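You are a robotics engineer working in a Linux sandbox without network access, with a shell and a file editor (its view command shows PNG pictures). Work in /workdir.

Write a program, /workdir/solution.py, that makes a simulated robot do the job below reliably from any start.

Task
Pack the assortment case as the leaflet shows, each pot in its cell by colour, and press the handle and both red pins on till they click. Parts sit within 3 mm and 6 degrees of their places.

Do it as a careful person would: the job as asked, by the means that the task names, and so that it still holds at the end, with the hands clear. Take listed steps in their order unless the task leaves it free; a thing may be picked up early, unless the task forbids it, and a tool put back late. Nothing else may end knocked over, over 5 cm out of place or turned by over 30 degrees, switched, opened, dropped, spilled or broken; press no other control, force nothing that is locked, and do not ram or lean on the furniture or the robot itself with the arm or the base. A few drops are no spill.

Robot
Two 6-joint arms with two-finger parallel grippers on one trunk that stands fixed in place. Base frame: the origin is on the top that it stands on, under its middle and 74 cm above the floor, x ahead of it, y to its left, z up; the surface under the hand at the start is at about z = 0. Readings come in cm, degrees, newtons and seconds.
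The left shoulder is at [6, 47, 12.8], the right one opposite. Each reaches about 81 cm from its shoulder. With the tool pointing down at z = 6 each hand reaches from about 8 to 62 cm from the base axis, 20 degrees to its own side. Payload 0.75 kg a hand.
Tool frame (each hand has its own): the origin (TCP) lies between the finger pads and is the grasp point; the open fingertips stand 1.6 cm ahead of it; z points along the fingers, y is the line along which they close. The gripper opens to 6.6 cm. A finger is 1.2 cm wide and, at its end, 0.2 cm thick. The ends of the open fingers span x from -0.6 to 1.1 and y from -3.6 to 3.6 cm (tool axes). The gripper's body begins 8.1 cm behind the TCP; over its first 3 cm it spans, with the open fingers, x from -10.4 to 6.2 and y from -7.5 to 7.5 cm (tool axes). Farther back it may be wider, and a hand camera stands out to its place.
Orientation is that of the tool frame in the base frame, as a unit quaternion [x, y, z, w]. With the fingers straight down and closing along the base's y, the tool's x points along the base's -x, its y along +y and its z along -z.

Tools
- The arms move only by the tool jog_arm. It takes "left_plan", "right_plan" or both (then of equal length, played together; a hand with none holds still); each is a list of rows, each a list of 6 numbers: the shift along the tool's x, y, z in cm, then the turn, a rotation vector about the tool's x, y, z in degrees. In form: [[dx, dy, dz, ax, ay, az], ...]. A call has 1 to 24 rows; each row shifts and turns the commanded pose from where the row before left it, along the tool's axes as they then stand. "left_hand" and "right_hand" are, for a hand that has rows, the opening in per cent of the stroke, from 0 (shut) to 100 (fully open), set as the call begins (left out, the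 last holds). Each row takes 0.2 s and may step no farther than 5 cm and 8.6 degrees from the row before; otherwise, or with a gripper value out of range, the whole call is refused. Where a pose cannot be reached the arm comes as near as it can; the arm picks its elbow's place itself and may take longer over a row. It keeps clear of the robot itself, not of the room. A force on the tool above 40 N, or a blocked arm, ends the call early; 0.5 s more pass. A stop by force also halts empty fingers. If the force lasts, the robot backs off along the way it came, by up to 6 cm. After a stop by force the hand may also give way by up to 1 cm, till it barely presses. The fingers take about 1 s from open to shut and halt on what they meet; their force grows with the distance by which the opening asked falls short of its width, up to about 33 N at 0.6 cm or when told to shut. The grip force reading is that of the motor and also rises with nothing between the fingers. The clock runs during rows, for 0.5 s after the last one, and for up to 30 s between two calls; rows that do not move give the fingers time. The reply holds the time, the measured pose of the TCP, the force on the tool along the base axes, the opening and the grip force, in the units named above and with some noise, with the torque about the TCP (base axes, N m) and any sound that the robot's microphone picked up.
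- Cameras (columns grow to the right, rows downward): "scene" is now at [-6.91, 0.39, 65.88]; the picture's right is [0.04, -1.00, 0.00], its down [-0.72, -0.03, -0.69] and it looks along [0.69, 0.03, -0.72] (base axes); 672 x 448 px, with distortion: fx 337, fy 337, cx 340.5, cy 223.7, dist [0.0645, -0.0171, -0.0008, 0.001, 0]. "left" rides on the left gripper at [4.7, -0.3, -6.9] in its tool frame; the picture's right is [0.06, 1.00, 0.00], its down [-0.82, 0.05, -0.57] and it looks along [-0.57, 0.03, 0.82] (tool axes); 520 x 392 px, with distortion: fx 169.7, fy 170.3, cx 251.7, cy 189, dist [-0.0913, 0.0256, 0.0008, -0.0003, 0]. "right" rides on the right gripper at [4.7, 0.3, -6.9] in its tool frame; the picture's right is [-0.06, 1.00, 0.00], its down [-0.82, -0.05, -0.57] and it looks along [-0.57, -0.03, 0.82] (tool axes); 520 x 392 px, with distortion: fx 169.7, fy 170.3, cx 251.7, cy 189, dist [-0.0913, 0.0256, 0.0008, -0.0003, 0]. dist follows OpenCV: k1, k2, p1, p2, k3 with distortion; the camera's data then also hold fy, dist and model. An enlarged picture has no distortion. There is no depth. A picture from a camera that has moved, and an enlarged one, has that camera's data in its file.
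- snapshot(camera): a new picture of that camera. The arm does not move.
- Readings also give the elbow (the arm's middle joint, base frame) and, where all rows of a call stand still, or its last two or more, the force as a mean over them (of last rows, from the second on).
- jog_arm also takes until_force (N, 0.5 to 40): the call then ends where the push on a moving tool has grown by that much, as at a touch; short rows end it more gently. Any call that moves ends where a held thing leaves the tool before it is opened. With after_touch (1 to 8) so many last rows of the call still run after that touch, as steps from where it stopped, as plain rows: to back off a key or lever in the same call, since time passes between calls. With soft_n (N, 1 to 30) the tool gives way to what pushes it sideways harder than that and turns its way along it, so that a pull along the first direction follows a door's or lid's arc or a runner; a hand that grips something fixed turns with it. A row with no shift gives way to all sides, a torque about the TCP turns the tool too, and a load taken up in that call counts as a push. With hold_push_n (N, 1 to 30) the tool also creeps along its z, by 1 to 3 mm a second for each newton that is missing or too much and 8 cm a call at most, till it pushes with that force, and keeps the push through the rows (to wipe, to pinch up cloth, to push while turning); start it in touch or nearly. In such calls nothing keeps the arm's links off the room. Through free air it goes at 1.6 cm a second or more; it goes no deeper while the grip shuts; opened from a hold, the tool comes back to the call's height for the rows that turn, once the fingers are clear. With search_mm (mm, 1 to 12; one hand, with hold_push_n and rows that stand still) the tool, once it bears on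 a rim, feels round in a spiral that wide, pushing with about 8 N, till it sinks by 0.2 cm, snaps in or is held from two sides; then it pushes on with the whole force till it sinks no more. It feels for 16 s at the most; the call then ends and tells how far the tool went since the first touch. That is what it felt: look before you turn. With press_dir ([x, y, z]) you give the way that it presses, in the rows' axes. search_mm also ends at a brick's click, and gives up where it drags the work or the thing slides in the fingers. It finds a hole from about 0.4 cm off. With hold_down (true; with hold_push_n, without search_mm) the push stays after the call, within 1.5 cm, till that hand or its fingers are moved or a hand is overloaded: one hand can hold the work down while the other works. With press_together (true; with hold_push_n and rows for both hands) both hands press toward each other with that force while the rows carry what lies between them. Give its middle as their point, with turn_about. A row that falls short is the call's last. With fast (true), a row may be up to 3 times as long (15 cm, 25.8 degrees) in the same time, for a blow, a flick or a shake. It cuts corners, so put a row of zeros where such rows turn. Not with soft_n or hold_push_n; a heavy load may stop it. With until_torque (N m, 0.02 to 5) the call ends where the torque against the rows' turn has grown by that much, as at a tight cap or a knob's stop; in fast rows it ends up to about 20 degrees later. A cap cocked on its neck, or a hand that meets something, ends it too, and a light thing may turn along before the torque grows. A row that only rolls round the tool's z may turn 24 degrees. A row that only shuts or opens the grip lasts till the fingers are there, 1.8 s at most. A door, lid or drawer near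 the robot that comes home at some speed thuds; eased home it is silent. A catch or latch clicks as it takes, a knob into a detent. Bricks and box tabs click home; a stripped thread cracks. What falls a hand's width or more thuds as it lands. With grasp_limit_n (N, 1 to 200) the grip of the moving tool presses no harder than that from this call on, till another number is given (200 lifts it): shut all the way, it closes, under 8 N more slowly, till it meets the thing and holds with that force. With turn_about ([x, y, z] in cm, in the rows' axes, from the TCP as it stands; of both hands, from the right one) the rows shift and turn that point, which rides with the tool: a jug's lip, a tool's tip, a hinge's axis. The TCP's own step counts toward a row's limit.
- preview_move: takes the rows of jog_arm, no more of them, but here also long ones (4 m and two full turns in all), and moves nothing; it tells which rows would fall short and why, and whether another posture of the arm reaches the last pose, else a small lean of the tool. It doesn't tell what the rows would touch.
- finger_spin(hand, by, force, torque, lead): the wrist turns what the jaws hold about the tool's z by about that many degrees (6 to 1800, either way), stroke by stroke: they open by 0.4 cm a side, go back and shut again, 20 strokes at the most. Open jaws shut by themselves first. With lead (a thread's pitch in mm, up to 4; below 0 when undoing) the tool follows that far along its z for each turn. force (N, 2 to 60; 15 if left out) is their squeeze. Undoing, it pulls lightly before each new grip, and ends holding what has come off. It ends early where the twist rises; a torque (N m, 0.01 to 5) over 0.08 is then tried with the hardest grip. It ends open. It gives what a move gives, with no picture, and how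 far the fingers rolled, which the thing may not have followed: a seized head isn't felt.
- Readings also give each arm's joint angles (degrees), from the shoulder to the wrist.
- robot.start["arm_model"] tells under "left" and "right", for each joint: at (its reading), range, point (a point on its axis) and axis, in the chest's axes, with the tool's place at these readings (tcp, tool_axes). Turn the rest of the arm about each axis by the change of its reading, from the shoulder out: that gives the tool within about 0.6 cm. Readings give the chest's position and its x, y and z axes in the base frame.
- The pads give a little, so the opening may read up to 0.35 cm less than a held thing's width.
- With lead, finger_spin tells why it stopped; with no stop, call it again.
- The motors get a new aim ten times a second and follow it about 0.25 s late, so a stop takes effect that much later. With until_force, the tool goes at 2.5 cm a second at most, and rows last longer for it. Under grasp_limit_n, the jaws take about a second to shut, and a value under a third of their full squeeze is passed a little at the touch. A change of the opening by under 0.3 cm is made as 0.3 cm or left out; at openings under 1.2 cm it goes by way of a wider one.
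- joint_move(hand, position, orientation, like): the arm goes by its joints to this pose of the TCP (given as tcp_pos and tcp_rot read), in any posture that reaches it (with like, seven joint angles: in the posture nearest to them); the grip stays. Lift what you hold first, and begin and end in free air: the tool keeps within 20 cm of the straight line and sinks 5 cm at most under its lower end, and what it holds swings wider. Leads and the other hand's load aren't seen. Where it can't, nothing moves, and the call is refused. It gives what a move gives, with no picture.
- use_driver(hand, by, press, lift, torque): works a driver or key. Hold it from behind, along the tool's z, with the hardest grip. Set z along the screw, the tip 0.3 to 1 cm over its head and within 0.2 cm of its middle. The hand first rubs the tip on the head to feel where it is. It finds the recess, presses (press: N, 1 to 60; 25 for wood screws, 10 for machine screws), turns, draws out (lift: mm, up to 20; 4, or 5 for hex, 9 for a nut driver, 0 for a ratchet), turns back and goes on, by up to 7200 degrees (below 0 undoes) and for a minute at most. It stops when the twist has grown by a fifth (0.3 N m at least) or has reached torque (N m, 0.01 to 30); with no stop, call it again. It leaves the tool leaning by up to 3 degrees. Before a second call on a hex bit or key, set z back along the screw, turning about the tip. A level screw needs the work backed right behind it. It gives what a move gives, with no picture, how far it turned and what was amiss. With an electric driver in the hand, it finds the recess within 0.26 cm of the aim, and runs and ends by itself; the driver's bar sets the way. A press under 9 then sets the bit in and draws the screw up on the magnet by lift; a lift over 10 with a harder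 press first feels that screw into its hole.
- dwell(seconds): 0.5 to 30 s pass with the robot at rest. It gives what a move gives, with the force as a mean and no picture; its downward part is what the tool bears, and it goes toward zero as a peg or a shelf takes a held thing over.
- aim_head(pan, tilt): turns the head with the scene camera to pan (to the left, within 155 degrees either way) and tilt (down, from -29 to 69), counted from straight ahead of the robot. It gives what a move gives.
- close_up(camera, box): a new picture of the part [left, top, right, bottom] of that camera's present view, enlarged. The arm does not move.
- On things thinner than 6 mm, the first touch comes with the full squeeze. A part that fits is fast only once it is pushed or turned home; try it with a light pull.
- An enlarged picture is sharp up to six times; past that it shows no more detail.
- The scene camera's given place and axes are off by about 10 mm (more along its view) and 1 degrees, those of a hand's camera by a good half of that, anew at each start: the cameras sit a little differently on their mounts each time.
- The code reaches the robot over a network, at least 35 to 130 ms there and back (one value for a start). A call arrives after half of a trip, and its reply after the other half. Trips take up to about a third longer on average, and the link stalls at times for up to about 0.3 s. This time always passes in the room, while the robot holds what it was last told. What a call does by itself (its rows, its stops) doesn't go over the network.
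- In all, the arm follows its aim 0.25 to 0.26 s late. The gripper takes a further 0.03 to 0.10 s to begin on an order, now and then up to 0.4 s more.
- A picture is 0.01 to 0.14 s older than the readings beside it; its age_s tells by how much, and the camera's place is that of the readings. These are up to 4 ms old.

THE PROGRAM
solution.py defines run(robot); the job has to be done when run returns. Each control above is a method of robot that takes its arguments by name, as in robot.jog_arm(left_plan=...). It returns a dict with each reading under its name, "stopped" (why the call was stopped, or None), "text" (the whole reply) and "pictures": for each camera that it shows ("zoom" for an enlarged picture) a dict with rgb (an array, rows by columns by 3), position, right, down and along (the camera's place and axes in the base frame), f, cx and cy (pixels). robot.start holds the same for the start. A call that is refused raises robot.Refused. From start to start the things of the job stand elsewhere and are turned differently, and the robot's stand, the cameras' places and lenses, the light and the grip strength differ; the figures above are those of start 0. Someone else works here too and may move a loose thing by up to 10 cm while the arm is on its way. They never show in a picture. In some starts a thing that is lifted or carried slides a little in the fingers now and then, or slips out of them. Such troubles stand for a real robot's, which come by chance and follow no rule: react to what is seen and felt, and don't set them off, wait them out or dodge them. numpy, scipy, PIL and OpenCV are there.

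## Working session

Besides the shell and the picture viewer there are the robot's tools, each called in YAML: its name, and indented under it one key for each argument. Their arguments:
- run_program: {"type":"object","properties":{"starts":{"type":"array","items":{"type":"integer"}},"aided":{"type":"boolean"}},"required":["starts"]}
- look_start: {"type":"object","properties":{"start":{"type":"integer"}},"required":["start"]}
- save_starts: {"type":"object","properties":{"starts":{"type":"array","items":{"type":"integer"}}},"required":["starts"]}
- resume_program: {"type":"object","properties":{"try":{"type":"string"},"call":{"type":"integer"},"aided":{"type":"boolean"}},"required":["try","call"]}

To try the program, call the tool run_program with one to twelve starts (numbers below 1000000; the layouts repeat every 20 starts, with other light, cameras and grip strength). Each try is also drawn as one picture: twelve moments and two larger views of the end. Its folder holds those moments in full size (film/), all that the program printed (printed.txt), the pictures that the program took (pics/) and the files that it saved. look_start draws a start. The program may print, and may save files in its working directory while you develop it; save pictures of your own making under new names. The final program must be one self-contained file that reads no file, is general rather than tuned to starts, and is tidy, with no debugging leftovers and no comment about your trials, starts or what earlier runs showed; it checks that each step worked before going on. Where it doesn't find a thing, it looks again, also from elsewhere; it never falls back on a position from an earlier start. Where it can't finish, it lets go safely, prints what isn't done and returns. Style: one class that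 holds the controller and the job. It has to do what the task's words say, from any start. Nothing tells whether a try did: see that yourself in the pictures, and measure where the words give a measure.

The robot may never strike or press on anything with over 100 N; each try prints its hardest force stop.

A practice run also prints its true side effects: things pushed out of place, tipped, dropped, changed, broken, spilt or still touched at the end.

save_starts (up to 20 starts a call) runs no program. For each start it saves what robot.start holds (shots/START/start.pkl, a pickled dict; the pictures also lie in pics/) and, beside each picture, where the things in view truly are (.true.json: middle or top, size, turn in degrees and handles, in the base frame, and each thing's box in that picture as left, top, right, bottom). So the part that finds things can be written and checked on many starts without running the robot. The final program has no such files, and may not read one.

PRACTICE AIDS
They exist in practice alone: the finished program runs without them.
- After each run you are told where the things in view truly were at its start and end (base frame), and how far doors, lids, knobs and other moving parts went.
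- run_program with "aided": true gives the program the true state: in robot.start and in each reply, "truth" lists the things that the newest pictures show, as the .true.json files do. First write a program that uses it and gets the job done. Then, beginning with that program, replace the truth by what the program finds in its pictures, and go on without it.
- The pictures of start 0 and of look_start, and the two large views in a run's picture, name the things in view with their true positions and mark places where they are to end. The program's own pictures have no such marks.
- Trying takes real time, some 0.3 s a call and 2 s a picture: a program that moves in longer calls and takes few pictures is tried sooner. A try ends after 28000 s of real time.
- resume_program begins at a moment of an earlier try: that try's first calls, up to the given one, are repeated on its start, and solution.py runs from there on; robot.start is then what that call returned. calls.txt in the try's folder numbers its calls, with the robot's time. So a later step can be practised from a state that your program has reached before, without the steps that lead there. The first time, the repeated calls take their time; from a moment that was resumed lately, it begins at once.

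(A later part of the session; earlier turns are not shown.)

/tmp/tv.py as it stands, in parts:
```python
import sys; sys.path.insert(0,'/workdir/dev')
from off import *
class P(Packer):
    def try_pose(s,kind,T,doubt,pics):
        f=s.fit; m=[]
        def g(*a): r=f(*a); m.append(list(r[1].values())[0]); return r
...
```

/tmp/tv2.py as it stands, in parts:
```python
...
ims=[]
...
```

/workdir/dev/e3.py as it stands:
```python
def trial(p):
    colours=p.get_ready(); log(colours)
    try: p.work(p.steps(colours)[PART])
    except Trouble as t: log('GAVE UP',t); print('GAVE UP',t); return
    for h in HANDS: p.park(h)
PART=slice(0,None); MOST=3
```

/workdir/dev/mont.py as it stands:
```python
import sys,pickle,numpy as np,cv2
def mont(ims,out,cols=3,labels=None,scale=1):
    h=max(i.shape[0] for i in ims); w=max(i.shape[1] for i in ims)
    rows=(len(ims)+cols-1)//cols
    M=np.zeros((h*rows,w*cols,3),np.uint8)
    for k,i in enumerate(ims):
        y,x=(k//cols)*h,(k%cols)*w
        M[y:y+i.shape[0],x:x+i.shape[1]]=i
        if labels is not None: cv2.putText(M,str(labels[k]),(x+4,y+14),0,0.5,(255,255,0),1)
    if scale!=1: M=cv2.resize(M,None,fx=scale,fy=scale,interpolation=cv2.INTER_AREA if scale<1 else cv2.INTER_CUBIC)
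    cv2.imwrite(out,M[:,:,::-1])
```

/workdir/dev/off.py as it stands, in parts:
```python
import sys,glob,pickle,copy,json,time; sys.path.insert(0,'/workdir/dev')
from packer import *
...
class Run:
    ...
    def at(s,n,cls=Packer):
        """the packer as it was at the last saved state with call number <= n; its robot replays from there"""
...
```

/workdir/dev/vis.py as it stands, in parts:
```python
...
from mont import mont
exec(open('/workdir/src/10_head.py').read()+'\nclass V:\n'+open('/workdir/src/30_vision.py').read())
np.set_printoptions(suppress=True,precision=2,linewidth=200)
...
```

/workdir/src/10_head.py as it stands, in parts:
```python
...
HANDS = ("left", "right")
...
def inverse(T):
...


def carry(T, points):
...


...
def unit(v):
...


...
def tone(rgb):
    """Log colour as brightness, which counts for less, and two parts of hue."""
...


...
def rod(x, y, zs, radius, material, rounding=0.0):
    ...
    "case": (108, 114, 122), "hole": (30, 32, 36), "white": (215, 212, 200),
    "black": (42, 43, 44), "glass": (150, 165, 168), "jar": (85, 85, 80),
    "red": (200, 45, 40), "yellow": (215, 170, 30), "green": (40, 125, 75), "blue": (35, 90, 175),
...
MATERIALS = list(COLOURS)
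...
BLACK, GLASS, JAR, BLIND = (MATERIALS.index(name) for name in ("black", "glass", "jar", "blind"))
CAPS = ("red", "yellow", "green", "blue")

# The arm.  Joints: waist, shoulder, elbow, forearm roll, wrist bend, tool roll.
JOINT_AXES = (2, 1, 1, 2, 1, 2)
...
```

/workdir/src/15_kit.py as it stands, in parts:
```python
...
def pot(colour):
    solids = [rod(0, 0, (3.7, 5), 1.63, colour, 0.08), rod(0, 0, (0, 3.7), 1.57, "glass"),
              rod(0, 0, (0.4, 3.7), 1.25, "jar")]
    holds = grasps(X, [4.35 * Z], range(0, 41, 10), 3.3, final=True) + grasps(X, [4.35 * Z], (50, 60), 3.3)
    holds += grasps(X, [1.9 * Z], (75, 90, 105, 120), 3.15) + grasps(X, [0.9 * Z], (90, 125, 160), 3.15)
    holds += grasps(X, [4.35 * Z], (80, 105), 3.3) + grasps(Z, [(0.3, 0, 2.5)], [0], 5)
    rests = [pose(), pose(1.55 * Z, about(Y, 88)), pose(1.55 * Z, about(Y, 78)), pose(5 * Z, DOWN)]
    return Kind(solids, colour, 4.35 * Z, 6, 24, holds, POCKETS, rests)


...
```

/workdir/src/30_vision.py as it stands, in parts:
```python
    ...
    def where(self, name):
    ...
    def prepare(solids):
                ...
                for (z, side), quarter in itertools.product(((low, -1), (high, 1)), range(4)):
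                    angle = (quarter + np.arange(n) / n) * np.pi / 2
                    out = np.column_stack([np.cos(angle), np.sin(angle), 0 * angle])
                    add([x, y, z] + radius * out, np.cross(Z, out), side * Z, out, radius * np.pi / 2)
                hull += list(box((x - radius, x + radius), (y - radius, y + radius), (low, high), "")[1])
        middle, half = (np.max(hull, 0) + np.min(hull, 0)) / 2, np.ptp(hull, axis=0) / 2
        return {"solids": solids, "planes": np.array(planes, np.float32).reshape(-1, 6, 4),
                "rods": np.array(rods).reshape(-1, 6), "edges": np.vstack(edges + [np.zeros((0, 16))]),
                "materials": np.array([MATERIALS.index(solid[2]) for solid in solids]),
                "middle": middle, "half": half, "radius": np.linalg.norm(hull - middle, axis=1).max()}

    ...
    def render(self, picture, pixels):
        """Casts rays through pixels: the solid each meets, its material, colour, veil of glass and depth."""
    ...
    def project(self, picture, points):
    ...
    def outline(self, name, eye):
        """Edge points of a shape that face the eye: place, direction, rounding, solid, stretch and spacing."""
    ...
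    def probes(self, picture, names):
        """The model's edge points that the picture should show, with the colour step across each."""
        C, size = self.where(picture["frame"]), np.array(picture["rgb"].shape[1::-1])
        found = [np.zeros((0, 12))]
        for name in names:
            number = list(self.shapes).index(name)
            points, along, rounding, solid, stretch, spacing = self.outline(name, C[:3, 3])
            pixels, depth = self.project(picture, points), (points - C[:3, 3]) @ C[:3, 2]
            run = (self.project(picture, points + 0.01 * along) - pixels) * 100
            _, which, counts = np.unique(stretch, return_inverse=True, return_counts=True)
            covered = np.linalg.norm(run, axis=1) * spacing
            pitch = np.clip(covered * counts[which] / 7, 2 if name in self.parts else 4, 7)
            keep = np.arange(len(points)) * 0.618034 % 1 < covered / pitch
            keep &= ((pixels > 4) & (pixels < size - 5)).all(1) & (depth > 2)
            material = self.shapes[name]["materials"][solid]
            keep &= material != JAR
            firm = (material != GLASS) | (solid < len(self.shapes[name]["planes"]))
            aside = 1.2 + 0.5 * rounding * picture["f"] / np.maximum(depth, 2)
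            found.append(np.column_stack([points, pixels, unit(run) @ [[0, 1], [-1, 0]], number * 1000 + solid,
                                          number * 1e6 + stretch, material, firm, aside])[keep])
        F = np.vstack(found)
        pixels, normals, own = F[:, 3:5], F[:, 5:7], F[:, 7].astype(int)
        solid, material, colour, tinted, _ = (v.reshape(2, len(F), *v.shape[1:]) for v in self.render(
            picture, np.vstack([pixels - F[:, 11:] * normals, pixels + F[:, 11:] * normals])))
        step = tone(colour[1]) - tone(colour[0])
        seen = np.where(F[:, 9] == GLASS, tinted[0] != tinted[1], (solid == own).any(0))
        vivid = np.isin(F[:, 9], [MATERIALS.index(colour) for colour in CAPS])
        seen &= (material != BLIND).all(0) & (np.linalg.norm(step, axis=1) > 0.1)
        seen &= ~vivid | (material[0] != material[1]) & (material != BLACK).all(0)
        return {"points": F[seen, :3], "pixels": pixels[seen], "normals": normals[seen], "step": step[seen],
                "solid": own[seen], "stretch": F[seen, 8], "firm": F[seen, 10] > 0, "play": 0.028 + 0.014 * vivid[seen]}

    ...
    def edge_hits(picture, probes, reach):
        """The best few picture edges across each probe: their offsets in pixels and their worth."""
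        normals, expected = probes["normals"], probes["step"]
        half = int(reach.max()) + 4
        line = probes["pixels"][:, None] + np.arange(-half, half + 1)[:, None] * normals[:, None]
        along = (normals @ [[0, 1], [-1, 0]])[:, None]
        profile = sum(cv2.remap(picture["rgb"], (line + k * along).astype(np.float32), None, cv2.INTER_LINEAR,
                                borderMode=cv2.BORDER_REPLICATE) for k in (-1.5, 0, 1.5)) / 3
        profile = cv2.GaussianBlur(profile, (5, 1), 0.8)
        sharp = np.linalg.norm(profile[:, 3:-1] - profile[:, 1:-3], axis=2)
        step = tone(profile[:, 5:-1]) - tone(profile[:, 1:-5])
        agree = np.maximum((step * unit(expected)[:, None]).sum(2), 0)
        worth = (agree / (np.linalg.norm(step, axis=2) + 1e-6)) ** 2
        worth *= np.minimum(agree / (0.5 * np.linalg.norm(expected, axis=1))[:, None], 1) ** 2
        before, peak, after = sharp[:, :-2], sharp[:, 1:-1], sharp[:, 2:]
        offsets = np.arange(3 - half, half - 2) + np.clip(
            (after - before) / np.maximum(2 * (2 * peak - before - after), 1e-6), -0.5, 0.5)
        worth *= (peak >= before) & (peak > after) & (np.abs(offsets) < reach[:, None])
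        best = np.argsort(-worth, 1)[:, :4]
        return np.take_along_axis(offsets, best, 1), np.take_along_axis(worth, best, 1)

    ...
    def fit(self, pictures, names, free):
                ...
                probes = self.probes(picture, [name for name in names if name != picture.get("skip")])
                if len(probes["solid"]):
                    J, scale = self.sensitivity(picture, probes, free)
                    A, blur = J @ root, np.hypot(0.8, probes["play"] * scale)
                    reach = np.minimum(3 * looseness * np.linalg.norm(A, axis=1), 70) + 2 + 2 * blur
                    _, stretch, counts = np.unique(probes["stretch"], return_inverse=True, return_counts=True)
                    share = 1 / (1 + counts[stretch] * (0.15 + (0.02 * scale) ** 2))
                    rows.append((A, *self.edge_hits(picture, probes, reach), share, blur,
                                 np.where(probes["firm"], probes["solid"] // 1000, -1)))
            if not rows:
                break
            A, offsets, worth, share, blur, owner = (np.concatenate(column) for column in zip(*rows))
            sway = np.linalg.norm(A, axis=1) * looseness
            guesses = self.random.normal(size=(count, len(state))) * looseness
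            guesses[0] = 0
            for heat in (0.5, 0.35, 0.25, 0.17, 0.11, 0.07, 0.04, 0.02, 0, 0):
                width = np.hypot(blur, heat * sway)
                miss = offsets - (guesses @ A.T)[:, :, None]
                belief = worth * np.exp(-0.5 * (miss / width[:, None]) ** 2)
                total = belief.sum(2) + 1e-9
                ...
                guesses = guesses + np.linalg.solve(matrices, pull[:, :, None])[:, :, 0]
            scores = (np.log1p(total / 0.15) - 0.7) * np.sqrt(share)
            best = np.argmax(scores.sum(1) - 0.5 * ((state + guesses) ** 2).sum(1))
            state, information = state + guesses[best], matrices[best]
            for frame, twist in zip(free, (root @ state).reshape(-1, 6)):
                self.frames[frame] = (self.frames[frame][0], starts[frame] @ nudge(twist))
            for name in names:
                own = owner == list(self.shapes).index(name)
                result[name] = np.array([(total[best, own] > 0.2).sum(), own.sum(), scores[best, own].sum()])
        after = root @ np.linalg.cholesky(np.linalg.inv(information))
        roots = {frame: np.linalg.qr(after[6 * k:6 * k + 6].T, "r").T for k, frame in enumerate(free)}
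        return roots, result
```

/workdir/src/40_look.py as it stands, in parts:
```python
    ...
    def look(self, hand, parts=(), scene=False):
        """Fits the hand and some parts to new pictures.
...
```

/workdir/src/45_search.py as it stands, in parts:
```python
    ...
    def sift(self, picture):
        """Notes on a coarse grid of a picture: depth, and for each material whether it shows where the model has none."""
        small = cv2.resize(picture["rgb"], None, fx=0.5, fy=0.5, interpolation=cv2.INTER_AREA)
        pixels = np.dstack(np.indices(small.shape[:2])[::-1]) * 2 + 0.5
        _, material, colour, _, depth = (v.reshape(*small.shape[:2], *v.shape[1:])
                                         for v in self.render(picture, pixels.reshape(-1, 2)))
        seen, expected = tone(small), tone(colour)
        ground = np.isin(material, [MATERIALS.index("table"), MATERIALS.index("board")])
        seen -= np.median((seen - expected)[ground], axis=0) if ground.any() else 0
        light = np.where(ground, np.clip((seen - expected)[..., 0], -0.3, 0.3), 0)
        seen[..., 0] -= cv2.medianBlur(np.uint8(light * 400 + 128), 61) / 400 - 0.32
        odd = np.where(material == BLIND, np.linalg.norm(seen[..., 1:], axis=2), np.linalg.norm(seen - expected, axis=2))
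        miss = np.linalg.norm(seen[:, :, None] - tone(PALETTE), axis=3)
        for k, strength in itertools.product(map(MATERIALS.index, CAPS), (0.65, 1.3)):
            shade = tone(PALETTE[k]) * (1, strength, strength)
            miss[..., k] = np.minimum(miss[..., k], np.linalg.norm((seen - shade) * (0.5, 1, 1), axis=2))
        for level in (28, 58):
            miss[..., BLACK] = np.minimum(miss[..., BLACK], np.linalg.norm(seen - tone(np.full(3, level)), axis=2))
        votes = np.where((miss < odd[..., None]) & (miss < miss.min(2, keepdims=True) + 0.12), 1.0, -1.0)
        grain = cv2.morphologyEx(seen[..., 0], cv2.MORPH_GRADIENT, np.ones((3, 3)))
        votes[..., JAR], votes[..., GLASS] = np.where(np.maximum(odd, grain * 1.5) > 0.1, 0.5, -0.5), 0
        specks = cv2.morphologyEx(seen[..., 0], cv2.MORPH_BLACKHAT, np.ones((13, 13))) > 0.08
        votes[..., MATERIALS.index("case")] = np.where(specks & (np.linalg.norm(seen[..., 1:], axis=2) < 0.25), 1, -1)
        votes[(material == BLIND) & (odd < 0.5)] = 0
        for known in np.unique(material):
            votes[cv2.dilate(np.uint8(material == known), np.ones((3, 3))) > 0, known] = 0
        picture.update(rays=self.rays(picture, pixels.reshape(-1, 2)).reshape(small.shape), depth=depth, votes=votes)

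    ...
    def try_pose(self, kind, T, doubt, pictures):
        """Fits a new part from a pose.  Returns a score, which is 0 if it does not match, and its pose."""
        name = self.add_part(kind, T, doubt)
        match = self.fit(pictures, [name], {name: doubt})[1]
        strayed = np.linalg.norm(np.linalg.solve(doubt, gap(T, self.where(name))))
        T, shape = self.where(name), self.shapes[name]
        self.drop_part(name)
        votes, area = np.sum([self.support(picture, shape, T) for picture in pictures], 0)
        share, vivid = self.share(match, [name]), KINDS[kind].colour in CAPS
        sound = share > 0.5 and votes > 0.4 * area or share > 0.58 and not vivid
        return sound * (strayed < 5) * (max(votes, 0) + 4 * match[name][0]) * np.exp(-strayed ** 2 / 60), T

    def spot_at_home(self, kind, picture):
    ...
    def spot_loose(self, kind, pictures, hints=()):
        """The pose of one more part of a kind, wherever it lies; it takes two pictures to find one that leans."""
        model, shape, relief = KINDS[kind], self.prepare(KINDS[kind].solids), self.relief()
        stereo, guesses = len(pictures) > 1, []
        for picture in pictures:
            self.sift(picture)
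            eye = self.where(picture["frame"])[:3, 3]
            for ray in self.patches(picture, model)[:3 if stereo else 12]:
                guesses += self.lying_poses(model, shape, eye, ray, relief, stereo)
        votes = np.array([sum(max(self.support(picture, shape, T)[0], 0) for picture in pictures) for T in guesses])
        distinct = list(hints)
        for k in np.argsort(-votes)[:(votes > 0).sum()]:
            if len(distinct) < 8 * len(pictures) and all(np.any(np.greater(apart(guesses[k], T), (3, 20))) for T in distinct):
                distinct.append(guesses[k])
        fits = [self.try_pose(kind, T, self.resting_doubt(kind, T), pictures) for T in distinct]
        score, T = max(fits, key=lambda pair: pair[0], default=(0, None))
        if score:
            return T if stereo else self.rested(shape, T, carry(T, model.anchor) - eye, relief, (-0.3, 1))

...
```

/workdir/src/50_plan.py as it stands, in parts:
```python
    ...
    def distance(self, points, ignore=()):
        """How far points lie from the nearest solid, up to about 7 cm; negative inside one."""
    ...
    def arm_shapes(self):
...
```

View /tmp/a.png

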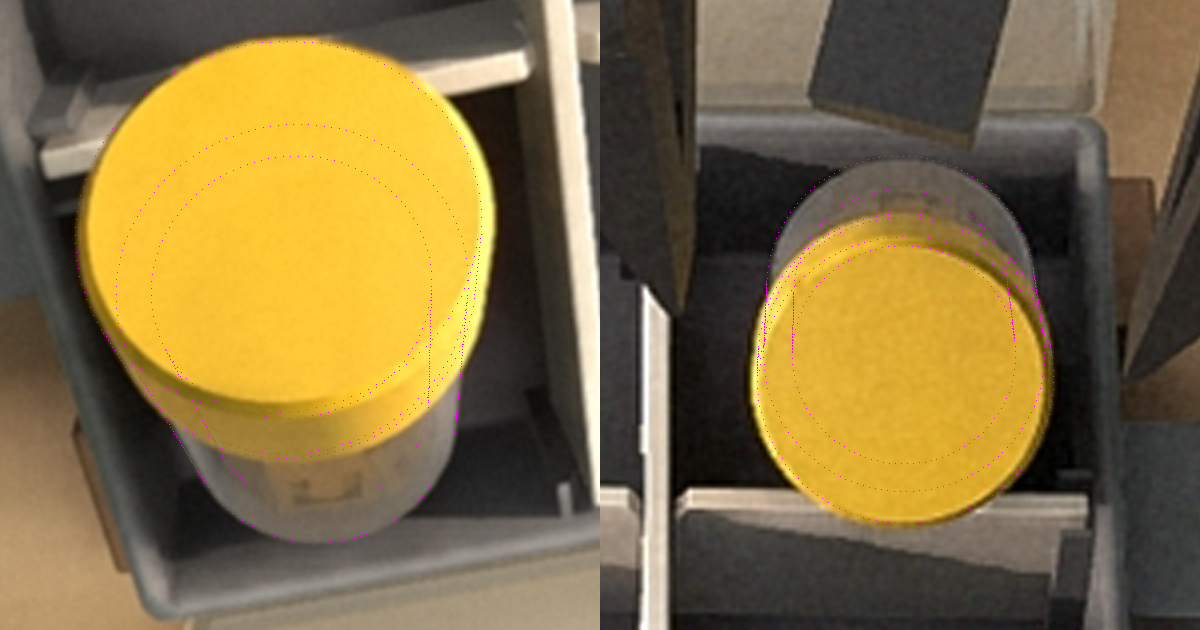

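```bash
cd /workdir && cat > /tmp/st.py <<'E'
import sys; sys.path.insert(0,'/workdir/dev')
from off import *
from collections import defaultdict
S=defaultdict(list)
for run in ('011_start0','011_start1','011_start7','011_start8'):
    r=Run(run); sts=[x for x in r.D['states'] if isinstance(x[1],tuple) and x[1][0] in HANDS and x[1][1] and 'pot' in x[1][1][0]]; keep=r.D['states']
    for st in sts:
        r.D['states']=[st]; p=r.at(st[0]); v=p.look(*p.info); name=p.info[1][0]
        if not v[name]: continue
        held=name in p.held.values(); T=p.where(name)
        for q in p.pictures:
            if q.get('skip'): continue
            C=p.where(q['frame']); pts,along,rnd,solid,stretch,_=p.outline(name,C[:3,3]); px=p.project(q,pts); nrm=unit(p.project(q,pts+.01*along)-px)@[[0,1],[-1,0]]
            loc=carry(inverse(T),pts); sc=q['f']/((pts-C[:3,3])@C[:3,2]); mat=p.shapes[name]['materials'][solid]; num=list(p.shapes).index(name)
            ok=((px>12)&(px<np.array(q['rgb'].shape[1::-1])-13)).all(1)&(mat!=JAR)
            a=(1.2+.5*rnd*sc)[:,None]; so,ma,co,ti,_=(x.reshape(2,len(px),*x.shape[1:]) for x in p.render(q,np.vstack([px-a*nrm,px+a*nrm])))
            for i in np.flatnonzero(ok)[::2]:
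                own=so[:,i]==num*1000+solid[i]
                if mat[i]==GLASS:
                    if ti[0,i]==ti[1,i] or loc[i,2]>3.6 or ma[0,i]!=ma[1,i]: continue
                    o=nrm[i]*(1 if ti[0,i] else -1); key=('glass','bottom' if loc[i,2]<.05 else 'side',MATERIALS[ma[0,i]])
                else:
                    if not own.any(): continue
                    typ='top' if loc[i,2]>4.9 else 'low' if loc[i,2]<3.8 and stretch[i]>=0 else 'side'
                    if own.all():
                        if typ!='top': continue
                        o=nrm[i]*np.sign(nrm[i]@(px[i]-p.project(q,carry(T,5*Z)))); key=('inner',name.split()[0],'held' if held else '')
                    else:
                        bg=ma[1-own.argmax(),i]
                        if bg in(BLIND,BLACK): continue
                        o=nrm[i]*(1 if own[0] else -1); key=('cap',typ,'held' if held and 'scene' not in q['frame'] else 'scene' if 'scene' in q['frame'] else 'hand')
                h=int(.2*sc[i])+3; line=px[i]+np.arange(-h,h+1)[:,None]*o; al=o@[[0,1],[-1,0]]
                pr=sum(cv2.remap(q['rgb'],(line+k*al)[None].astype(np.float32),None,1) for k in(-1.5,0,1.5))/3; pr=cv2.GaussianBlur(pr,(5,1),.8)[0]
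                g=np.linalg.norm(pr[2:]-pr[:-2],axis=1); j=g[1:-1].argmax()+1; d=(g[j+1]-g[j-1])/max(2*(2*g[j]-g[j-1]-g[j+1]),1e-6)
                S[key].append(np.r_[(j+1-h+np.clip(d,-.5,.5))/sc[i],tone(pr[j+1-2])-tone(pr[j+1+2])])
    r.D['states']=keep
for k in sorted(S):
    a=np.array(S[k])
    if len(a)>40: print(k,len(a),'off',np.percentile(a[:,0],(20,50,80)),'bright in-out',np.percentile(a[:,1],(10,30,50,70,90)),'hue',np.median(a[:,2:],0),'norm',np.percentile(np.linalg.norm(a[:,1:],axis=1),(20,50,80)))
E
python3 /tmp/st.py
```

```text
('cap', 'low', 'hand') 1036 off [-0.    0.01  0.03] bright in-out [-0.13 -0.05  0.04  0.13  0.3 ] hue [0.2  0.08] norm [0.3  0.39 0.52]
('cap', 'low', 'held') 1020 off [-0.01  0.    0.02] bright in-out [-0.13 -0.05 -0.    0.07  0.26] hue [ 0.19 -0.01] norm [0.28 0.42 0.52]
('cap', 'low', 'scene') 582 off [0.01 0.03 0.05] bright in-out [-0.11 -0.01  0.04  0.11  0.34] hue [-0.04 -0.01] norm [0.37 0.52 0.61]
('cap', 'side', 'hand') 538 off [-0.01  0.01  0.02] bright in-out [-0.15  0.    0.08  0.17  0.39] hue [0.27 0.14] norm [0.38 0.5  0.64]
('cap', 'side', 'held') 122 off [0.   0.01 0.03] bright in-out [-0.21 -0.13  0.08  0.2   0.38] hue [ 0.21 -0.06] norm [0.27 0.4  0.47]
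('cap', 'side', 'scene') 145 off [0.   0.01 0.04] bright in-out [-0.17  0.21  0.29  0.37  0.49] hue [0.3 0. ] norm [0.42 0.56 0.68]
('cap', 'top', 'hand') 2524 off [-0.    0.02  0.03] bright in-out [-0.23 -0.05  0.06  0.15  0.26] hue [-0.04  0.02] norm [0.37 0.5  0.68]
('cap', 'top', 'held') 1566 off [-0.01  0.    0.02] bright in-out [-0.36 -0.22 -0.11  0.05  0.22] hue [-0.1  0. ] norm [0.36 0.51 0.65]
('cap', 'top', 'scene') 209 off [-0.    0.01  0.05] bright in-out [-0.24 -0.05  0.15  0.24  0.38] hue [ 0.48 -0.02] norm [0.48 0.66 0.74]
('glass', 'bottom', 'board') 57 off [-0.04 -0.02  0.01] bright in-out [-0.08 -0.    0.03  0.08  0.22] hue [-0.08 -0.  ] norm [0.07 0.11 0.23]
('glass', 'bottom', 'case') 1682 off [-0.05 -0.03  0.  ] bright in-out [0.02 0.11 0.18 0.25 0.37] hue [-0.  0.] norm [0.1  0.2  0.33]
('glass', 'bottom', 'rack') 555 off [-0.04 -0.02  0.  ] bright in-out [0.04 0.1  0.14 0.22 0.33] hue [-0.1 -0. ] norm [0.12 0.2  0.33]
('glass', 'bottom', 'table') 592 off [-0.08 -0.05 -0.02] bright in-out [-0.03  0.02  0.05  0.08  0.14] hue [-0.  0.] norm [0.03 0.05 0.11]
('glass', 'side', 'black') 57 off [-0.07  0.01  0.02] bright in-out [-0.32  0.12  0.18  0.29  0.43] hue [ 0.01 -0.01] norm [0.14 0.35 0.48]
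('glass', 'side', 'board') 148 off [-0.2  -0.09 -0.  ] bright in-out [-0.16 -0.11 -0.08 -0.05  0.04] hue [-0.01  0.01] norm [0.08 0.12 0.26]
('glass', 'side', 'case') 1335 off [-0.05 -0.03 -0.  ] bright in-out [0.05 0.17 0.23 0.31 0.42] hue [-0.  0.] norm [0.18 0.28 0.4 ]
('glass', 'side', 'rack') 829 off [-0.11 -0.02 -0.01] bright in-out [-0.07  0.07  0.16  0.34  0.44] hue [-0.03  0.  ] norm [0.1  0.29 0.44]
('glass', 'side', 'table') 482 off [-0.13 -0.07 -0.05] bright in-out [-0.16 -0.03  0.07  0.11  0.16] hue [-0. -0.] norm [0.08 0.15 0.22]
('glass', 'side', 'white') 120 off [-0.03 -0.01  0.03] bright in-out [-0.19 -0.11  0.11  0.17  0.21] hue [-0.04 -0.01] norm [0.13 0.18 0.21]
('inner', 'blue', '') 336 off [0.01 0.04 0.1 ] bright in-out [-0.1   0.03  0.08  0.12  0.21] hue [-0.13  0.01] norm [0.12 0.19 0.34]
('inner', 'blue', 'held') 312 off [-0.14 -0.11  0.08] bright in-out [-0.16 -0.11 -0.06  0.02  0.31] hue [-0.12  0.02] norm [0.11 0.21 0.33]
('inner', 'green', '') 143 off [0.03 0.04 0.07] bright in-out [-0.13 -0.07  0.05  0.07  0.18] hue [-0.13  0.11] norm [0.14 0.23 0.29]
('inner', 'green', 'held') 93 off [-0.13  0.01  0.09] bright in-out [-0.17 -0.09 -0.04  0.05  0.44] hue [-0.1   0.07] norm [0.11 0.2  0.28]
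('inner', 'red', '') 194 off [-0.09  0.04  0.17] bright in-out [-0.03  0.07  0.1   0.13  0.21] hue [-0.01  0.01] norm [0.16 0.3  0.45]
('inner', 'red', 'held') 218 off [-0.13  0.    0.06] bright in-out [-0.16 -0.07  0.02  0.12  0.22] hue [ 0.08 -0.04] norm [0.15 0.27 0.43]
('inner', 'yellow', '') 415 off [0.01 0.04 0.16] bright in-out [-0.04  0.05  0.09  0.13  0.22] hue [0.11 0.07] norm [0.13 0.25 0.38]
('inner', 'yellow', 'held') 316 off [-0.15  0.01  0.12] bright in-out [-0.13 -0.04  0.02  0.07  0.35] hue [0.08 0.04] norm [0.08 0.19 0.36]
```

```bash
cd /workdir && cat > dev/ed.py <<'E'
def edit(p,*pairs):
    p='/workdir/'+p; s=open(p).read()
    for a,b in pairs:
        assert s.count(a)==1,(p,s.count(a),a)
        s=s.replace(a,b)
    open(p,'w').write(s)
def cut(p,a,b,new):
    p='/workdir/'+p; s=open(p).read(); i=s.index(a); j=s.index(b,i) if b else len(s); open(p,'w').write(s[:i]+new+s[j:])
E
python3 - <<'E'
import sys; sys.path.insert(0,'/workdir/dev')
from ed import *
edit('src/15_kit.py',
('''    solids = [rod(0, 0, (3.7, 5), 1.63, colour, 0.08), rod(0, 0, (0, 3.7), 1.57, "glass"),
              rod(0, 0, (0.4, 3.7), 1.25, "jar")]
''','''    solids = [rod(0, 0, (3.68, 5), 1.645, colour, 0.08), rod(0, 0, (0, 3.68), 1.54, "jar")]
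'''))
edit('src/10_head.py',('"jar": (85, 85, 80)','"jar": (145, 150, 148)'),
('CAPS = ("red", "yellow", "green", "blue")\n','''CAPS = ("red", "yellow", "green", "blue")
VIVID, DARK = ([MATERIALS.index(name) for name in names] for names in (CAPS, ("rack", "case", "hole", "black")))
'''))
edit('src/30_vision.py',
("found = [np.zeros((0, 12))]","found = [np.zeros((0, 11))]"),
('''            keep &= material != JAR
            firm = (material != GLASS) | (solid < len(self.shapes[name]["planes"]))
''',''),
("material, firm, aside]","material, aside]"),
("np.vstack([pixels - F[:, 11:] * normals, pixels + F[:, 11:] * normals])","np.vstack([pixels - F[:, 10:] * normals, pixels + F[:, 10:] * normals])"),
('''        vivid = np.isin(F[:, 9], [MATERIALS.index(colour) for colour in CAPS])
''','''        vivid, jar = np.isin(F[:, 9], VIVID), F[:, 9] == JAR
        step[jar] = np.outer(np.isin(material[0], DARK) * 1.0 - np.isin(material[1], DARK), (0.18, 0, 0))[jar]
'''),
('"firm": F[seen, 10] > 0','"firm": ~jar[seen]'),
('''                                 np.where(probes["firm"], probes["solid"] // 1000, -1)))''','''                                 probes["solid"] // 1000, probes["firm"]))'''),
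("A, offsets, worth, share, blur, owner = ","A, offsets, worth, share, blur, owner, firm = "),
("np.array([(total[best, own] > 0.2).sum(), own.sum(), scores[best, own].sum()])","np.array([(total[best, own & firm] > 0.2).sum(), (own & firm).sum(), scores[best, own].sum()])"),
)
edit('src/45_search.py',
("itertools.product(map(MATERIALS.index, CAPS), (0.65, 1.3))","itertools.product(VIVID, (0.65, 1.3))"),
('''        return sound * (strayed < 5) * (max(votes, 0) + 4 * match[name][0]) * np.exp(-strayed ** 2 / 60), T
''','''        score = max(votes, 0) + 4 * match[name][0]
        if len(pictures) > 1:
            sunk = -self.distance(carry(T, shape["edges"][:, :3]), self.arm_shapes()).min()
            score = max(match[name][2], 0) * np.exp(-(max(sunk - 0.15, 0) / 0.4) ** 2)
        return sound * (strayed < 5) * score * np.exp(-strayed ** 2 / 60), T
'''),
("len(distinct) < 8 * len(pictures) and all(","len(distinct) < (40 if stereo else 8) and all("))
E
./build.sh e3; python3 /tmp/tv.py | sed 's/np.float64//g;s/np.int64//g' | awk '!/\] 0 \[/' | cut -c1-140; cat /tmp/s.py; python3 /tmp/s.py
```

```text
1950 solution.py
('right', ['yellow pot 1'], np.True_)
[ 0.63 -7.57  5.52] [ 0.51 -0.29  0.81] -> [ 0.88 -7.71  5.14] [-0.05 -0.11  0.99] 4 [ 65.   128.     6.32] [((3647.5), (3657)), ((1311.0), 
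[ 0.45 -7.54  6.  ] [0.15 0.57 0.81] -> [ 0.72 -7.54  5.35] [-0.15  0.34  0.93] 7 [ 69.   131.    10.53] [((3822.0), (3856)), ((1291.0), (12
[ 0.58 -7.56  5.66] [ 0.3  -0.08  0.95] -> [ 0.73 -7.65  5.33] [-0.04 -0.11  0.99] 8 [ 68.   121.     9.11] [((3939.0), (3830)), ((1383.5), 
[ 0.64 -7.57  5.5 ] [-0.   -0.59  0.81] -> [ 0.68 -7.61  5.42] [-0.18 -0.43  0.89] 14 [ 67.   126.    14.94] [((4121.5), (3904)), ((1405.5),
[ 0.57 -7.56  5.68] [ 0.22 -0.22  0.95] -> [ 0.71 -7.65  5.34] [-0.1  -0.11  0.99] 8 [ 68.  128.    8.5] [((3847.5), (3820)), ((1343.5), (12
[ 0.65 -7.68  5.23] [-0.21 -0.78  0.59] -> [ 0.69 -7.64  5.34] [-0.33 -0.72  0.61] 8 [ 70.   119.     7.64] [((4394.5), (3564)), ((1526.5), 
[ 0.52 -7.55  5.81] [ 0.08 -0.3   0.95] -> [ 0.68 -7.65  5.42] [-0.16 -0.1   0.98] 9 [ 76.   132.    10.49] [((3760.0), (3854)), ((1290.0), 
[ 0.49 -7.54  5.9 ] [0.15 0.27 0.95] -> [ 0.66 -7.59  5.41] [-0.09  0.33  0.94] 3 [ 66.   124.     4.27] [((3968.0), (3908)), ((1368.5), (12
[ 0.52 -7.55  5.81] [-0.08 -0.3   0.95] -> [ 0.66 -7.59  5.44] [-0.19 -0.29  0.94] 14 [ 69.   133.    14.01] [((4021.5), (3936)), ((1337.5),
[ 0.73 -7.58  5.26] [-0.78  0.21  0.59] -> [ 0.72 -7.66  5.29] [-0.73  0.04  0.68] 32 [ 62.   114.    32.98] [((4046.0), (3819)), ((1181.0),
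[ 0.78 -7.59  5.14] [-0.78 -0.21  0.59] -> [ 0.71 -7.68  5.29] [-0.72  0.04  0.69] 23 [ 63.   114.    24.49] [((4007.5), (3830)), ((1176.5),
[ 0.58 -7.56  5.67] [0. 0. 1.] -> [ 0.7  -7.62  5.38] [-0.    0.01  1.  ] 5 [ 62.   122.     5.48] [((3962.5), (3880)), ((1408.0), (1194))]
[ 0.84 -7.59  4.98] [-0.4   0.7   0.59] -> [ 0.72 -7.66  5.25] [-0.42  0.54  0.73] 10 [ 65.   117.    11.21] [((3993.0), (3793)), ((1330.5),
[ 0.43 -7.54  6.04] [0.   0.31 0.95] -> [ 0.64 -7.6   5.44] [-0.2   0.3   0.93] 18 [ 73.   131.    19.74] [((3858.0), (3905)), ((1296.5), (1
[ 0.63 -7.56  5.52] [-0.51 -0.29  0.81] -> [ 0.74 -7.57  5.29] [-0.55 -0.18  0.81] 4 [ 66.   124.     4.42] [((3878.0), (3808)), ((1216.5), 
[ 0.73 -7.58  5.27] [-0.42  0.42  0.81] -> [ 0.74 -7.69  5.2 ] [-0.5   0.33  0.8 ] 10 [ 65.   117.    10.74] [((3748.5), (3740)), ((1214.5),
[ 0.52 -7.55  5.8 ] [-0.15  0.27  0.95] -> [ 0.66 -7.6   5.4 ] [-0.19  0.29  0.94] 13 [ 63.   120.    13.49] [((3854.5), (3870)), ((1293.5),
[ 0.63 -7.57  5.52] [-0.31  0.    0.95] -> [ 0.74 -7.63  5.31] [-0.39  0.07  0.92] 8 [ 51.   101.     7.86] [((3790.0), (3798)), ((1125.0), 
3.746758222579956
[ 2.07 -7.74  4.02] 46.77045980961884 true [ 2.  -7.7  4.1] 46
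import sys; sys.path.insert(0,'/workdir/dev')
from off import *
ims=[]
NAMES={'long divider':'long divider','short divider':'short divider','handle':'black case handle','lid':'clear case lid','pin':'red locking pin',**{c+' pot':c+'-lidded pot' for c in CAPS}}
for s in map(int,sys.argv[1:]):
    r=Run('008_start%d'%s); p=r.at(99); ks=sorted(r.files); p.place('neighbour',pose(),None,NEIGHBOUR)
    truth=r.D['start']['truth']+[x for c in r.D['calls'] for x in c[3].get('truth') or []]
    O=np.array([x for x in truth if x['name']=='long divider'][0]['centre'])-[15.8,25.5,2.3]
    p.robot.k=ks[6]-1; p.read_leaflet(); print(s)
    pics=[r.pic(p,k) for k in ks[4:6]]
    p.kit.update({'long divider':1,'short divider':3,'red pot':2,'yellow pot':2,'green pot':2,'blue pot':2,'pin':2,'handle':1,'lid':1})
    t=time.time()
    def nearest(cam,pt,w): return min(pics,key=lambda q:np.linalg.norm(p.project(q,pt)-(336,224)))
    p.picture=nearest; p.gather(pics); print('   missing',p.missing(),'t %.1f'%(time.time()-t))
    for name,kind in p.parts.items():
        c=p.middle(name); T=p.where(name)
        x=min([x for x in truth if x['name']==NAMES[kind]],key=lambda x:np.linalg.norm(np.array(x['centre'])-O-c)); e=c-(np.array(x['centre'])-O)
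        tilt=np.degrees(np.arccos(min(T[2,2],1)))
        if np.linalg.norm(e)>.25 or abs(tilt-x['tilt'])>3 or x['tilt']>5: print('  ',name,c,'err',e,'tilt %.0f/%d'%(tilt,x['tilt']))
```

```bash
cd /workdir && sed -i 's/^    pts=p.outline.*$/    im=overlay(p,q,[n],k)/; /for u in/d' /tmp/tv2.py && python3 /tmp/tv2.py | tail -1; python3 /tmp/s.py 1 2 3 5 7 8 9 2>&1 | cut -c1-120
```

```text
{'yellow pot 1': array([ 63.  , 113.  ,  32.06])} [ 2.07 -7.75  4.02] [-0.73  0.04  0.68]
1
   missing [] t 2.7
   handle 1 [-4.63 32.53  1.67] err [-0.03  0.03 -0.03] tilt 88/90
   red pot 2 [ 23.01 -34.77   1.49] err [ 0.21 -0.07 -0.11] tilt 89/88
2
   missing [] t 4.0
   handle 1 [-9.32 29.02  1.8 ] err [-0.02  0.02  0.  ] tilt 180/180
   red pot 1 [  1.44 -40.38   1.75] err [ 0.14 -0.18 -0.25] tilt 81/78
   red pot 2 [ 14.87 -39.83   1.53] err [ 0.07 -0.13 -0.07] tilt 90/88
3
   missing [] t 4.8
   handle 1 [-8.74 18.87  1.16] err [ 0.16  0.17 -0.24] tilt 81/82
5
   missing [] t 4.0
   handle 1 [-7.67 19.79  1.45] err [ 0.03  0.09 -0.05] tilt 117/118
7
   missing [] t 2.8
   handle 1 [-7.69 25.09  1.63] err [ 0.01 -0.01 -0.07] tilt 88/90
   red pot 2 [ 12.31 -40.74   1.63] err [ 0.41 -0.34 -0.37] tilt 79/78
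8
   missing [] t 8.9
   handle 1 [-4.01 27.1   1.69] err [-0.01  0.   -0.01] tilt 89/90
   red pot 2 [  9.97 -39.6    1.51] err [ 0.17 -0.1  -0.09] tilt 91/88
9
   missing [] t 5.0
   handle 1 [-4.83 28.3   1.67] err [ 0.07  0.   -0.03] tilt 89/90
   red pot 2 [  3.97 -40.46   1.73] err [ 0.17 -0.16 -0.27] tilt 81/78
   blue pot 2 [ 11.17 -39.58   1.54] err [ 0.07 -0.08 -0.06] tilt 90/88
```

View /tmp/a.png

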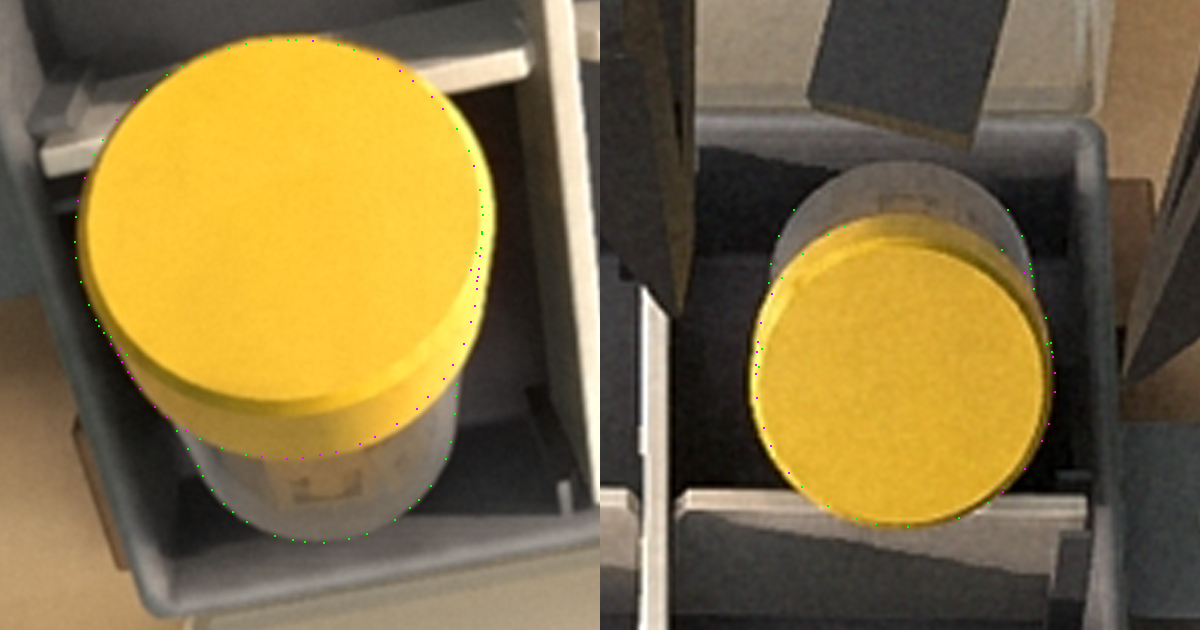

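```bash
cd /workdir && python3 - <<'E'
import sys; sys.path.insert(0,'/workdir/dev')
from ed import *
edit('src/30_vision.py',
("worth *= np.minimum(agree / (0.5 * np.linalg.norm(expected, axis=1))[:, None], 1) ** 2","worth *= np.minimum(agree / np.minimum(0.5 * np.linalg.norm(expected, axis=1), 0.28)[:, None], 1) ** 2"))
E
sed -i 's/^PART=.*/PART=slice(12,None); MOST=4/' dev/e3.py; ./build.sh e3; python3 /tmp/tv.py | tail -1;  python3 /tmp/tv2.py | tail -1; python3 /tmp/s.py 1 2 3 7 9 2>&1 | cut -c1-120
```

```text
1950 solution.py
[ 2.07 -7.74  4.02] 46.6890530789282 true [ 2.  -7.7  4.1] 46
{'yellow pot 1': array([ 93.  , 115.  ,  47.69])} [ 2.08 -7.75  4.01] [-0.73  0.04  0.69]
1
   missing [] t 2.9
   handle 1 [-4.63 32.53  1.67] err [-0.03  0.03 -0.03] tilt 88/90
   red pot 2 [ 22.99 -34.76   1.52] err [ 0.19 -0.06 -0.08] tilt 89/88
2
   missing [] t 4.1
   handle 1 [-9.32 29.02  1.8 ] err [-0.02  0.02  0.  ] tilt 180/180
   red pot 1 [  1.44 -40.37   1.76] err [ 0.14 -0.17 -0.24] tilt 81/78
   red pot 2 [ 14.88 -39.82   1.53] err [ 0.08 -0.12 -0.07] tilt 90/88
3
   missing [] t 4.9
   handle 1 [-8.76 18.86  1.18] err [ 0.14  0.16 -0.22] tilt 81/82
7
   missing [] t 2.7
   handle 1 [-7.69 25.09  1.63] err [ 0.01 -0.01 -0.07] tilt 87/90
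   red pot 2 [ 12.3  -40.74   1.63] err [ 0.4  -0.34 -0.37] tilt 79/78
9
   missing [] t 4.9
   handle 1 [-4.81 28.34  1.65] err [ 0.09  0.04 -0.05] tilt 87/90
   red pot 2 [  3.97 -40.46   1.73] err [ 0.17 -0.16 -0.27] tilt 81/78
   blue pot 2 [ 11.18 -39.59   1.53] err [ 0.08 -0.09 -0.07] tilt 90/88
```

run_program:
  starts: [0,1,2,8]
  aided: true

```text
start 0: the program ran to its end; ended at 306 s after 199 calls; force stops 0; side effects: none; picture: runs/012_start0/film.png
truly, at the start (base frame, cm): long divider middle [47.0, 28.5, 2.3], turned -90.0 degrees; short divider middle [37.0, 31.5, 2.3], turned 0.0 degrees; short divider middle [37.0, 27.5, 2.3], turned 0.0 degrees; short divider middle [37.0, 23.5, 2.3], turned 0.0 degrees; blue-lidded pot middle [39.0, -21.5, 3.6], turned -90.0 degrees; yellow-lidded pot middle [32.6, -15.3, 3.6], turned -90.0 degrees; green-lidded pot middle [45.4, -21.5, 3.6], turned -90.0 degrees; red-lidded pot middle [32.6, -27.7, 3.6], turned -90.0 degrees; red-lidded pot middle [52.8, -35.6, 1.6], turned -156.0 degrees; blue-lidded pot middle [39.0, -27.7, 3.6], turned -90.0 degrees; yellow-lidded pot middle [32.6, -21.5, 3.6], turned -90.0 degrees; green-lidded pot middle [39.0, -15.3, 3.6], turned -90.0 degrees; clear case lid middle [44.0, 3.0, 3.2], turned -90.0 degrees; black case handle middle [27.0, 27.5, 2.7], turned -90.0 degrees; red locking pin middle [26.5, -18.7, 4.4], turned -90.0 degrees; red locking pin middle [26.5, -24.3, 4.4], turned -90.0 degrees
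truly, at the end (base frame, cm): long divider middle [47.0, 28.5, 2.3], turned -90.0 degrees; short divider middle [37.0, 31.5, 2.3], turned 0.0 degrees; short divider middle [37.0, 27.5, 2.3], turned 0.0 degrees; short divider middle [37.0, 23.5, 2.3], turned 0.0 degrees; blue-lidded pot middle [39.0, -21.5, 3.6], turned -90.0 degrees; yellow-lidded pot middle [32.6, -15.3, 3.6], turned -90.0 degrees; green-lidded pot middle [45.4, -21.5, 3.6], turned -90.0 degrees; red-lidded pot middle [32.6, -27.7, 3.6], turned -90.0 degrees; red-lidded pot middle [52.8, -35.6, 1.6], turned -156.0 degrees; blue-lidded pot middle [39.0, -27.7, 3.6], turned -90.0 degrees; yellow-lidded pot middle [32.6, -21.5, 3.6], turned -90.0 degrees; green-lidded pot middle [39.0, -15.3, 3.6], turned -90.0 degrees; clear case lid middle [31.1, 2.9, 5.6], turned -90.0 degrees; black case handle middle [31.1, 2.9, 8.8], turned 90.0 degrees; red locking pin middle [31.2, 14.3, 5.3], turned -42.0 degrees; red locking pin middle [31.2, -8.5, 5.3], turned -47.0 degrees

start 1: the program ran to its end; ended at 423 s after 252 calls; force stops 0; side effects: none; picture: runs/012_start1/film.png
truly, at the start (base frame, cm): long divider middle [47.0, 28.5, 2.3], turned -90.0 degrees; short divider middle [37.0, 31.5, 2.3], turned 0.0 degrees; short divider middle [37.0, 27.5, 2.3], turned 0.0 degrees; short divider middle [37.0, 23.5, 2.3], turned 0.0 degrees; blue-lidded pot middle [39.0, -21.5, 3.6], turned -90.0 degrees; yellow-lidded pot middle [32.6, -15.3, 3.6], turned -90.0 degrees; green-lidded pot middle [45.4, -21.5, 3.6], turned -90.0 degrees; red-lidded pot middle [32.6, -27.7, 3.6], turned -90.0 degrees; red-lidded pot middle [54.0, -31.7, 1.6], turned 79.0 degrees; blue-lidded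 pot middle [39.0, -27.7, 3.6], turned -90.0 degrees; yellow-lidded pot middle [32.6, -21.5, 3.6], turned -90.0 degrees; green-lidded pot middle [39.0, -15.3, 3.6], turned -90.0 degrees; clear case lid middle [44.0, 3.0, 3.2], turned -90.0 degrees; black case handle middle [26.6, 35.5, 1.7], turned 142.0 degrees; red locking pin middle [26.5, -18.7, 4.4], turned -90.0 degrees; red locking pin middle [26.5, -24.3, 4.4], turned -90.0 degrees
truly, at the end (base frame, cm): long divider middle [47.0, 28.5, 2.3], turned -90.0 degrees; short divider middle [37.0, 31.5, 2.3], turned 0.0 degrees; short divider middle [37.0, 27.5, 2.3], turned 0.0 degrees; short divider middle [37.0, 23.5, 2.3], turned 0.0 degrees; blue-lidded pot middle [39.0, -21.5, 3.6], turned -90.0 degrees; yellow-lidded pot middle [32.6, -15.3, 3.6], turned -90.0 degrees; green-lidded pot middle [45.4, -21.5, 3.6], turned -90.0 degrees; red-lidded pot middle [32.6, -27.7, 3.6], turned -90.0 degrees; red-lidded pot middle [54.0, -31.7, 1.6], turned 79.0 degrees; blue-lidded pot middle [39.0, -27.7, 3.6], turned -90.0 degrees; yellow-lidded pot middle [32.6, -21.5, 3.6], turned -90.0 degrees; green-lidded pot middle [39.0, -15.3, 3.6], turned -90.0 degrees; clear case lid middle [31.2, 3.0, 5.6], turned -90.0 degrees; black case handle middle [31.2, 3.0, 8.8], turned 91.0 degrees; red locking pin middle [31.1, 14.4, 5.3], turned -82.0 degrees; red locking pin middle [31.3, -8.3, 5.3], turned -45.0 degrees
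155 no grasp serves for the pin 1

start 2: the program ran to its end; ended at 385 s after 227 calls; force stops 0; side effects: none; picture: runs/012_start2/film.png
truly, at the start (base frame, cm): long divider middle [42.0, 28.5, 2.3], turned -90.0 degrees; short divider middle [32.0, 31.5, 2.3], turned 0.0 degrees; short divider middle [32.0, 27.5, 2.3], turned 0.0 degrees; short divider middle [32.0, 23.5, 2.3], turned 0.0 degrees; blue-lidded pot middle [34.0, -21.5, 3.6], turned -90.0 degrees; yellow-lidded pot middle [27.6, -15.3, 3.6], turned -90.0 degrees; green-lidded pot middle [40.4, -21.5, 3.6], turned -90.0 degrees; red-lidded pot middle [27.5, -37.2, 2.0], turned -156.0 degrees; red-lidded pot middle [41.0, -36.7, 1.6], turned -3.0 degrees; blue-lidded pot middle [34.0, -27.7, 3.6], turned -90.0 degrees; yellow-lidded pot middle [27.6, -21.5, 3.6], turned -90.0 degrees; green-lidded pot middle [34.0, -15.3, 3.6], turned -90.0 degrees; clear case lid middle [39.0, 3.0, 3.2], turned -90.0 degrees; black case handle middle [16.9, 32.0, 1.8], turned -93.0 degrees; red locking pin middle [21.5, -18.7, 4.4], turned -90.0 degrees; red locking pin middle [21.5, -24.3, 4.4], turned -90.0 degrees
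truly, at the end (base frame, cm): long divider middle [42.0, 28.5, 2.3], turned -90.0 degrees; short divider middle [32.0, 31.5, 2.3], turned 0.0 degrees; short divider middle [32.0, 27.5, 2.3], turned 0.0 degrees; short divider middle [32.0, 23.5, 2.3], turned 0.0 degrees; blue-lidded pot middle [34.0, -21.5, 3.6], turned -90.0 degrees; yellow-lidded pot middle [27.6, -15.3, 3.6], turned -90.0 degrees; green-lidded pot middle [40.4, -21.5, 3.6], turned -90.0 degrees; red-lidded pot middle [27.5, -37.2, 2.0], turned -156.0 degrees; red-lidded pot middle [41.0, -36.7, 1.6], turned -3.0 degrees; blue-lidded pot middle [34.0, -27.7, 3.6], turned -90.0 degrees; yellow-lidded pot middle [27.6, -21.5, 3.6], turned -90.0 degrees; green-lidded pot middle [34.0, -15.3, 3.6], turned -90.0 degrees; clear case lid middle [26.1, 3.0, 5.6], turned -90.0 degrees; black case handle middle [26.1, 3.0, 8.8], turned -90.0 degrees; red locking pin middle [26.1, 14.4, 5.3], turned -133.0 degrees; red locking pin middle [26.1, -8.3, 5.3], turned -59.0 degrees

start 8: the program ran to its end; ended at 494 s after 262 calls; force stops 0; side effects: none; picture: runs/012_start8/film.png
truly, at the start (base frame, cm): long divider middle [47.0, 33.5, 2.3], turned -90.0 degrees; short divider middle [37.0, 36.5, 2.3], turned 0.0 degrees; short divider middle [37.0, 32.5, 2.3], turned 0.0 degrees; short divider middle [37.0, 28.5, 2.3], turned 0.0 degrees; blue-lidded pot middle [39.0, -16.5, 3.6], turned -90.0 degrees; yellow-lidded pot middle [32.6, -10.3, 3.6], turned -90.0 degrees; green-lidded pot middle [45.4, -16.5, 3.6], turned -90.0 degrees; red-lidded pot middle [32.6, -22.7, 3.6], turned -90.0 degrees; red-lidded pot middle [41.0, -31.5, 1.6], turned -178.0 degrees;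 blue-lidded pot middle [39.0, -22.7, 3.6], turned -90.0 degrees; yellow-lidded pot middle [32.6, -16.5, 3.6], turned -90.0 degrees; green-lidded pot middle [39.0, -10.3, 3.6], turned -90.0 degrees; clear case lid middle [45.4, 7.0, 3.2], turned 88.0 degrees; black case handle middle [27.2, 35.1, 1.7], turned 71.0 degrees; red locking pin middle [26.5, -13.7, 4.4], turned -90.0 degrees; red locking pin middle [26.5, -19.3, 4.4], turned -90.0 degrees
truly, at the end (base frame, cm): long divider middle [47.0, 33.5, 2.3], turned -90.0 degrees; short divider middle [37.0, 36.5, 2.3], turned 0.0 degrees; short divider middle [37.0, 32.5, 2.3], turned 0.0 degrees; short divider middle [37.0, 28.5, 2.3], turned 0.0 degrees; blue-lidded pot middle [39.0, -16.5, 3.6], turned -90.0 degrees; yellow-lidded pot middle [32.6, -10.3, 3.6], turned -90.0 degrees; green-lidded pot middle [45.4, -16.5, 3.6], turned -90.0 degrees; red-lidded pot middle [32.6, -22.7, 3.6], turned -90.0 degrees; red-lidded pot middle [41.0, -31.5, 1.6], turned -178.0 degrees; blue-lidded pot middle [39.0, -22.7, 3.6], turned -90.0 degrees; yellow-lidded pot middle [32.6, -16.5, 3.6], turned -90.0 degrees; green-lidded pot middle [39.0, -10.3, 3.6], turned -90.0 degrees; clear case lid middle [31.2, 7.9, 5.6], turned 90.0 degrees; black case handle middle [31.2, 7.9, 8.8], turned 89.0 degrees; red locking pin middle [31.3, 19.4, 5.3], turned -105.0 degrees; red locking pin middle [31.2, -3.4, 5.3], turned -60.0 degrees
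```

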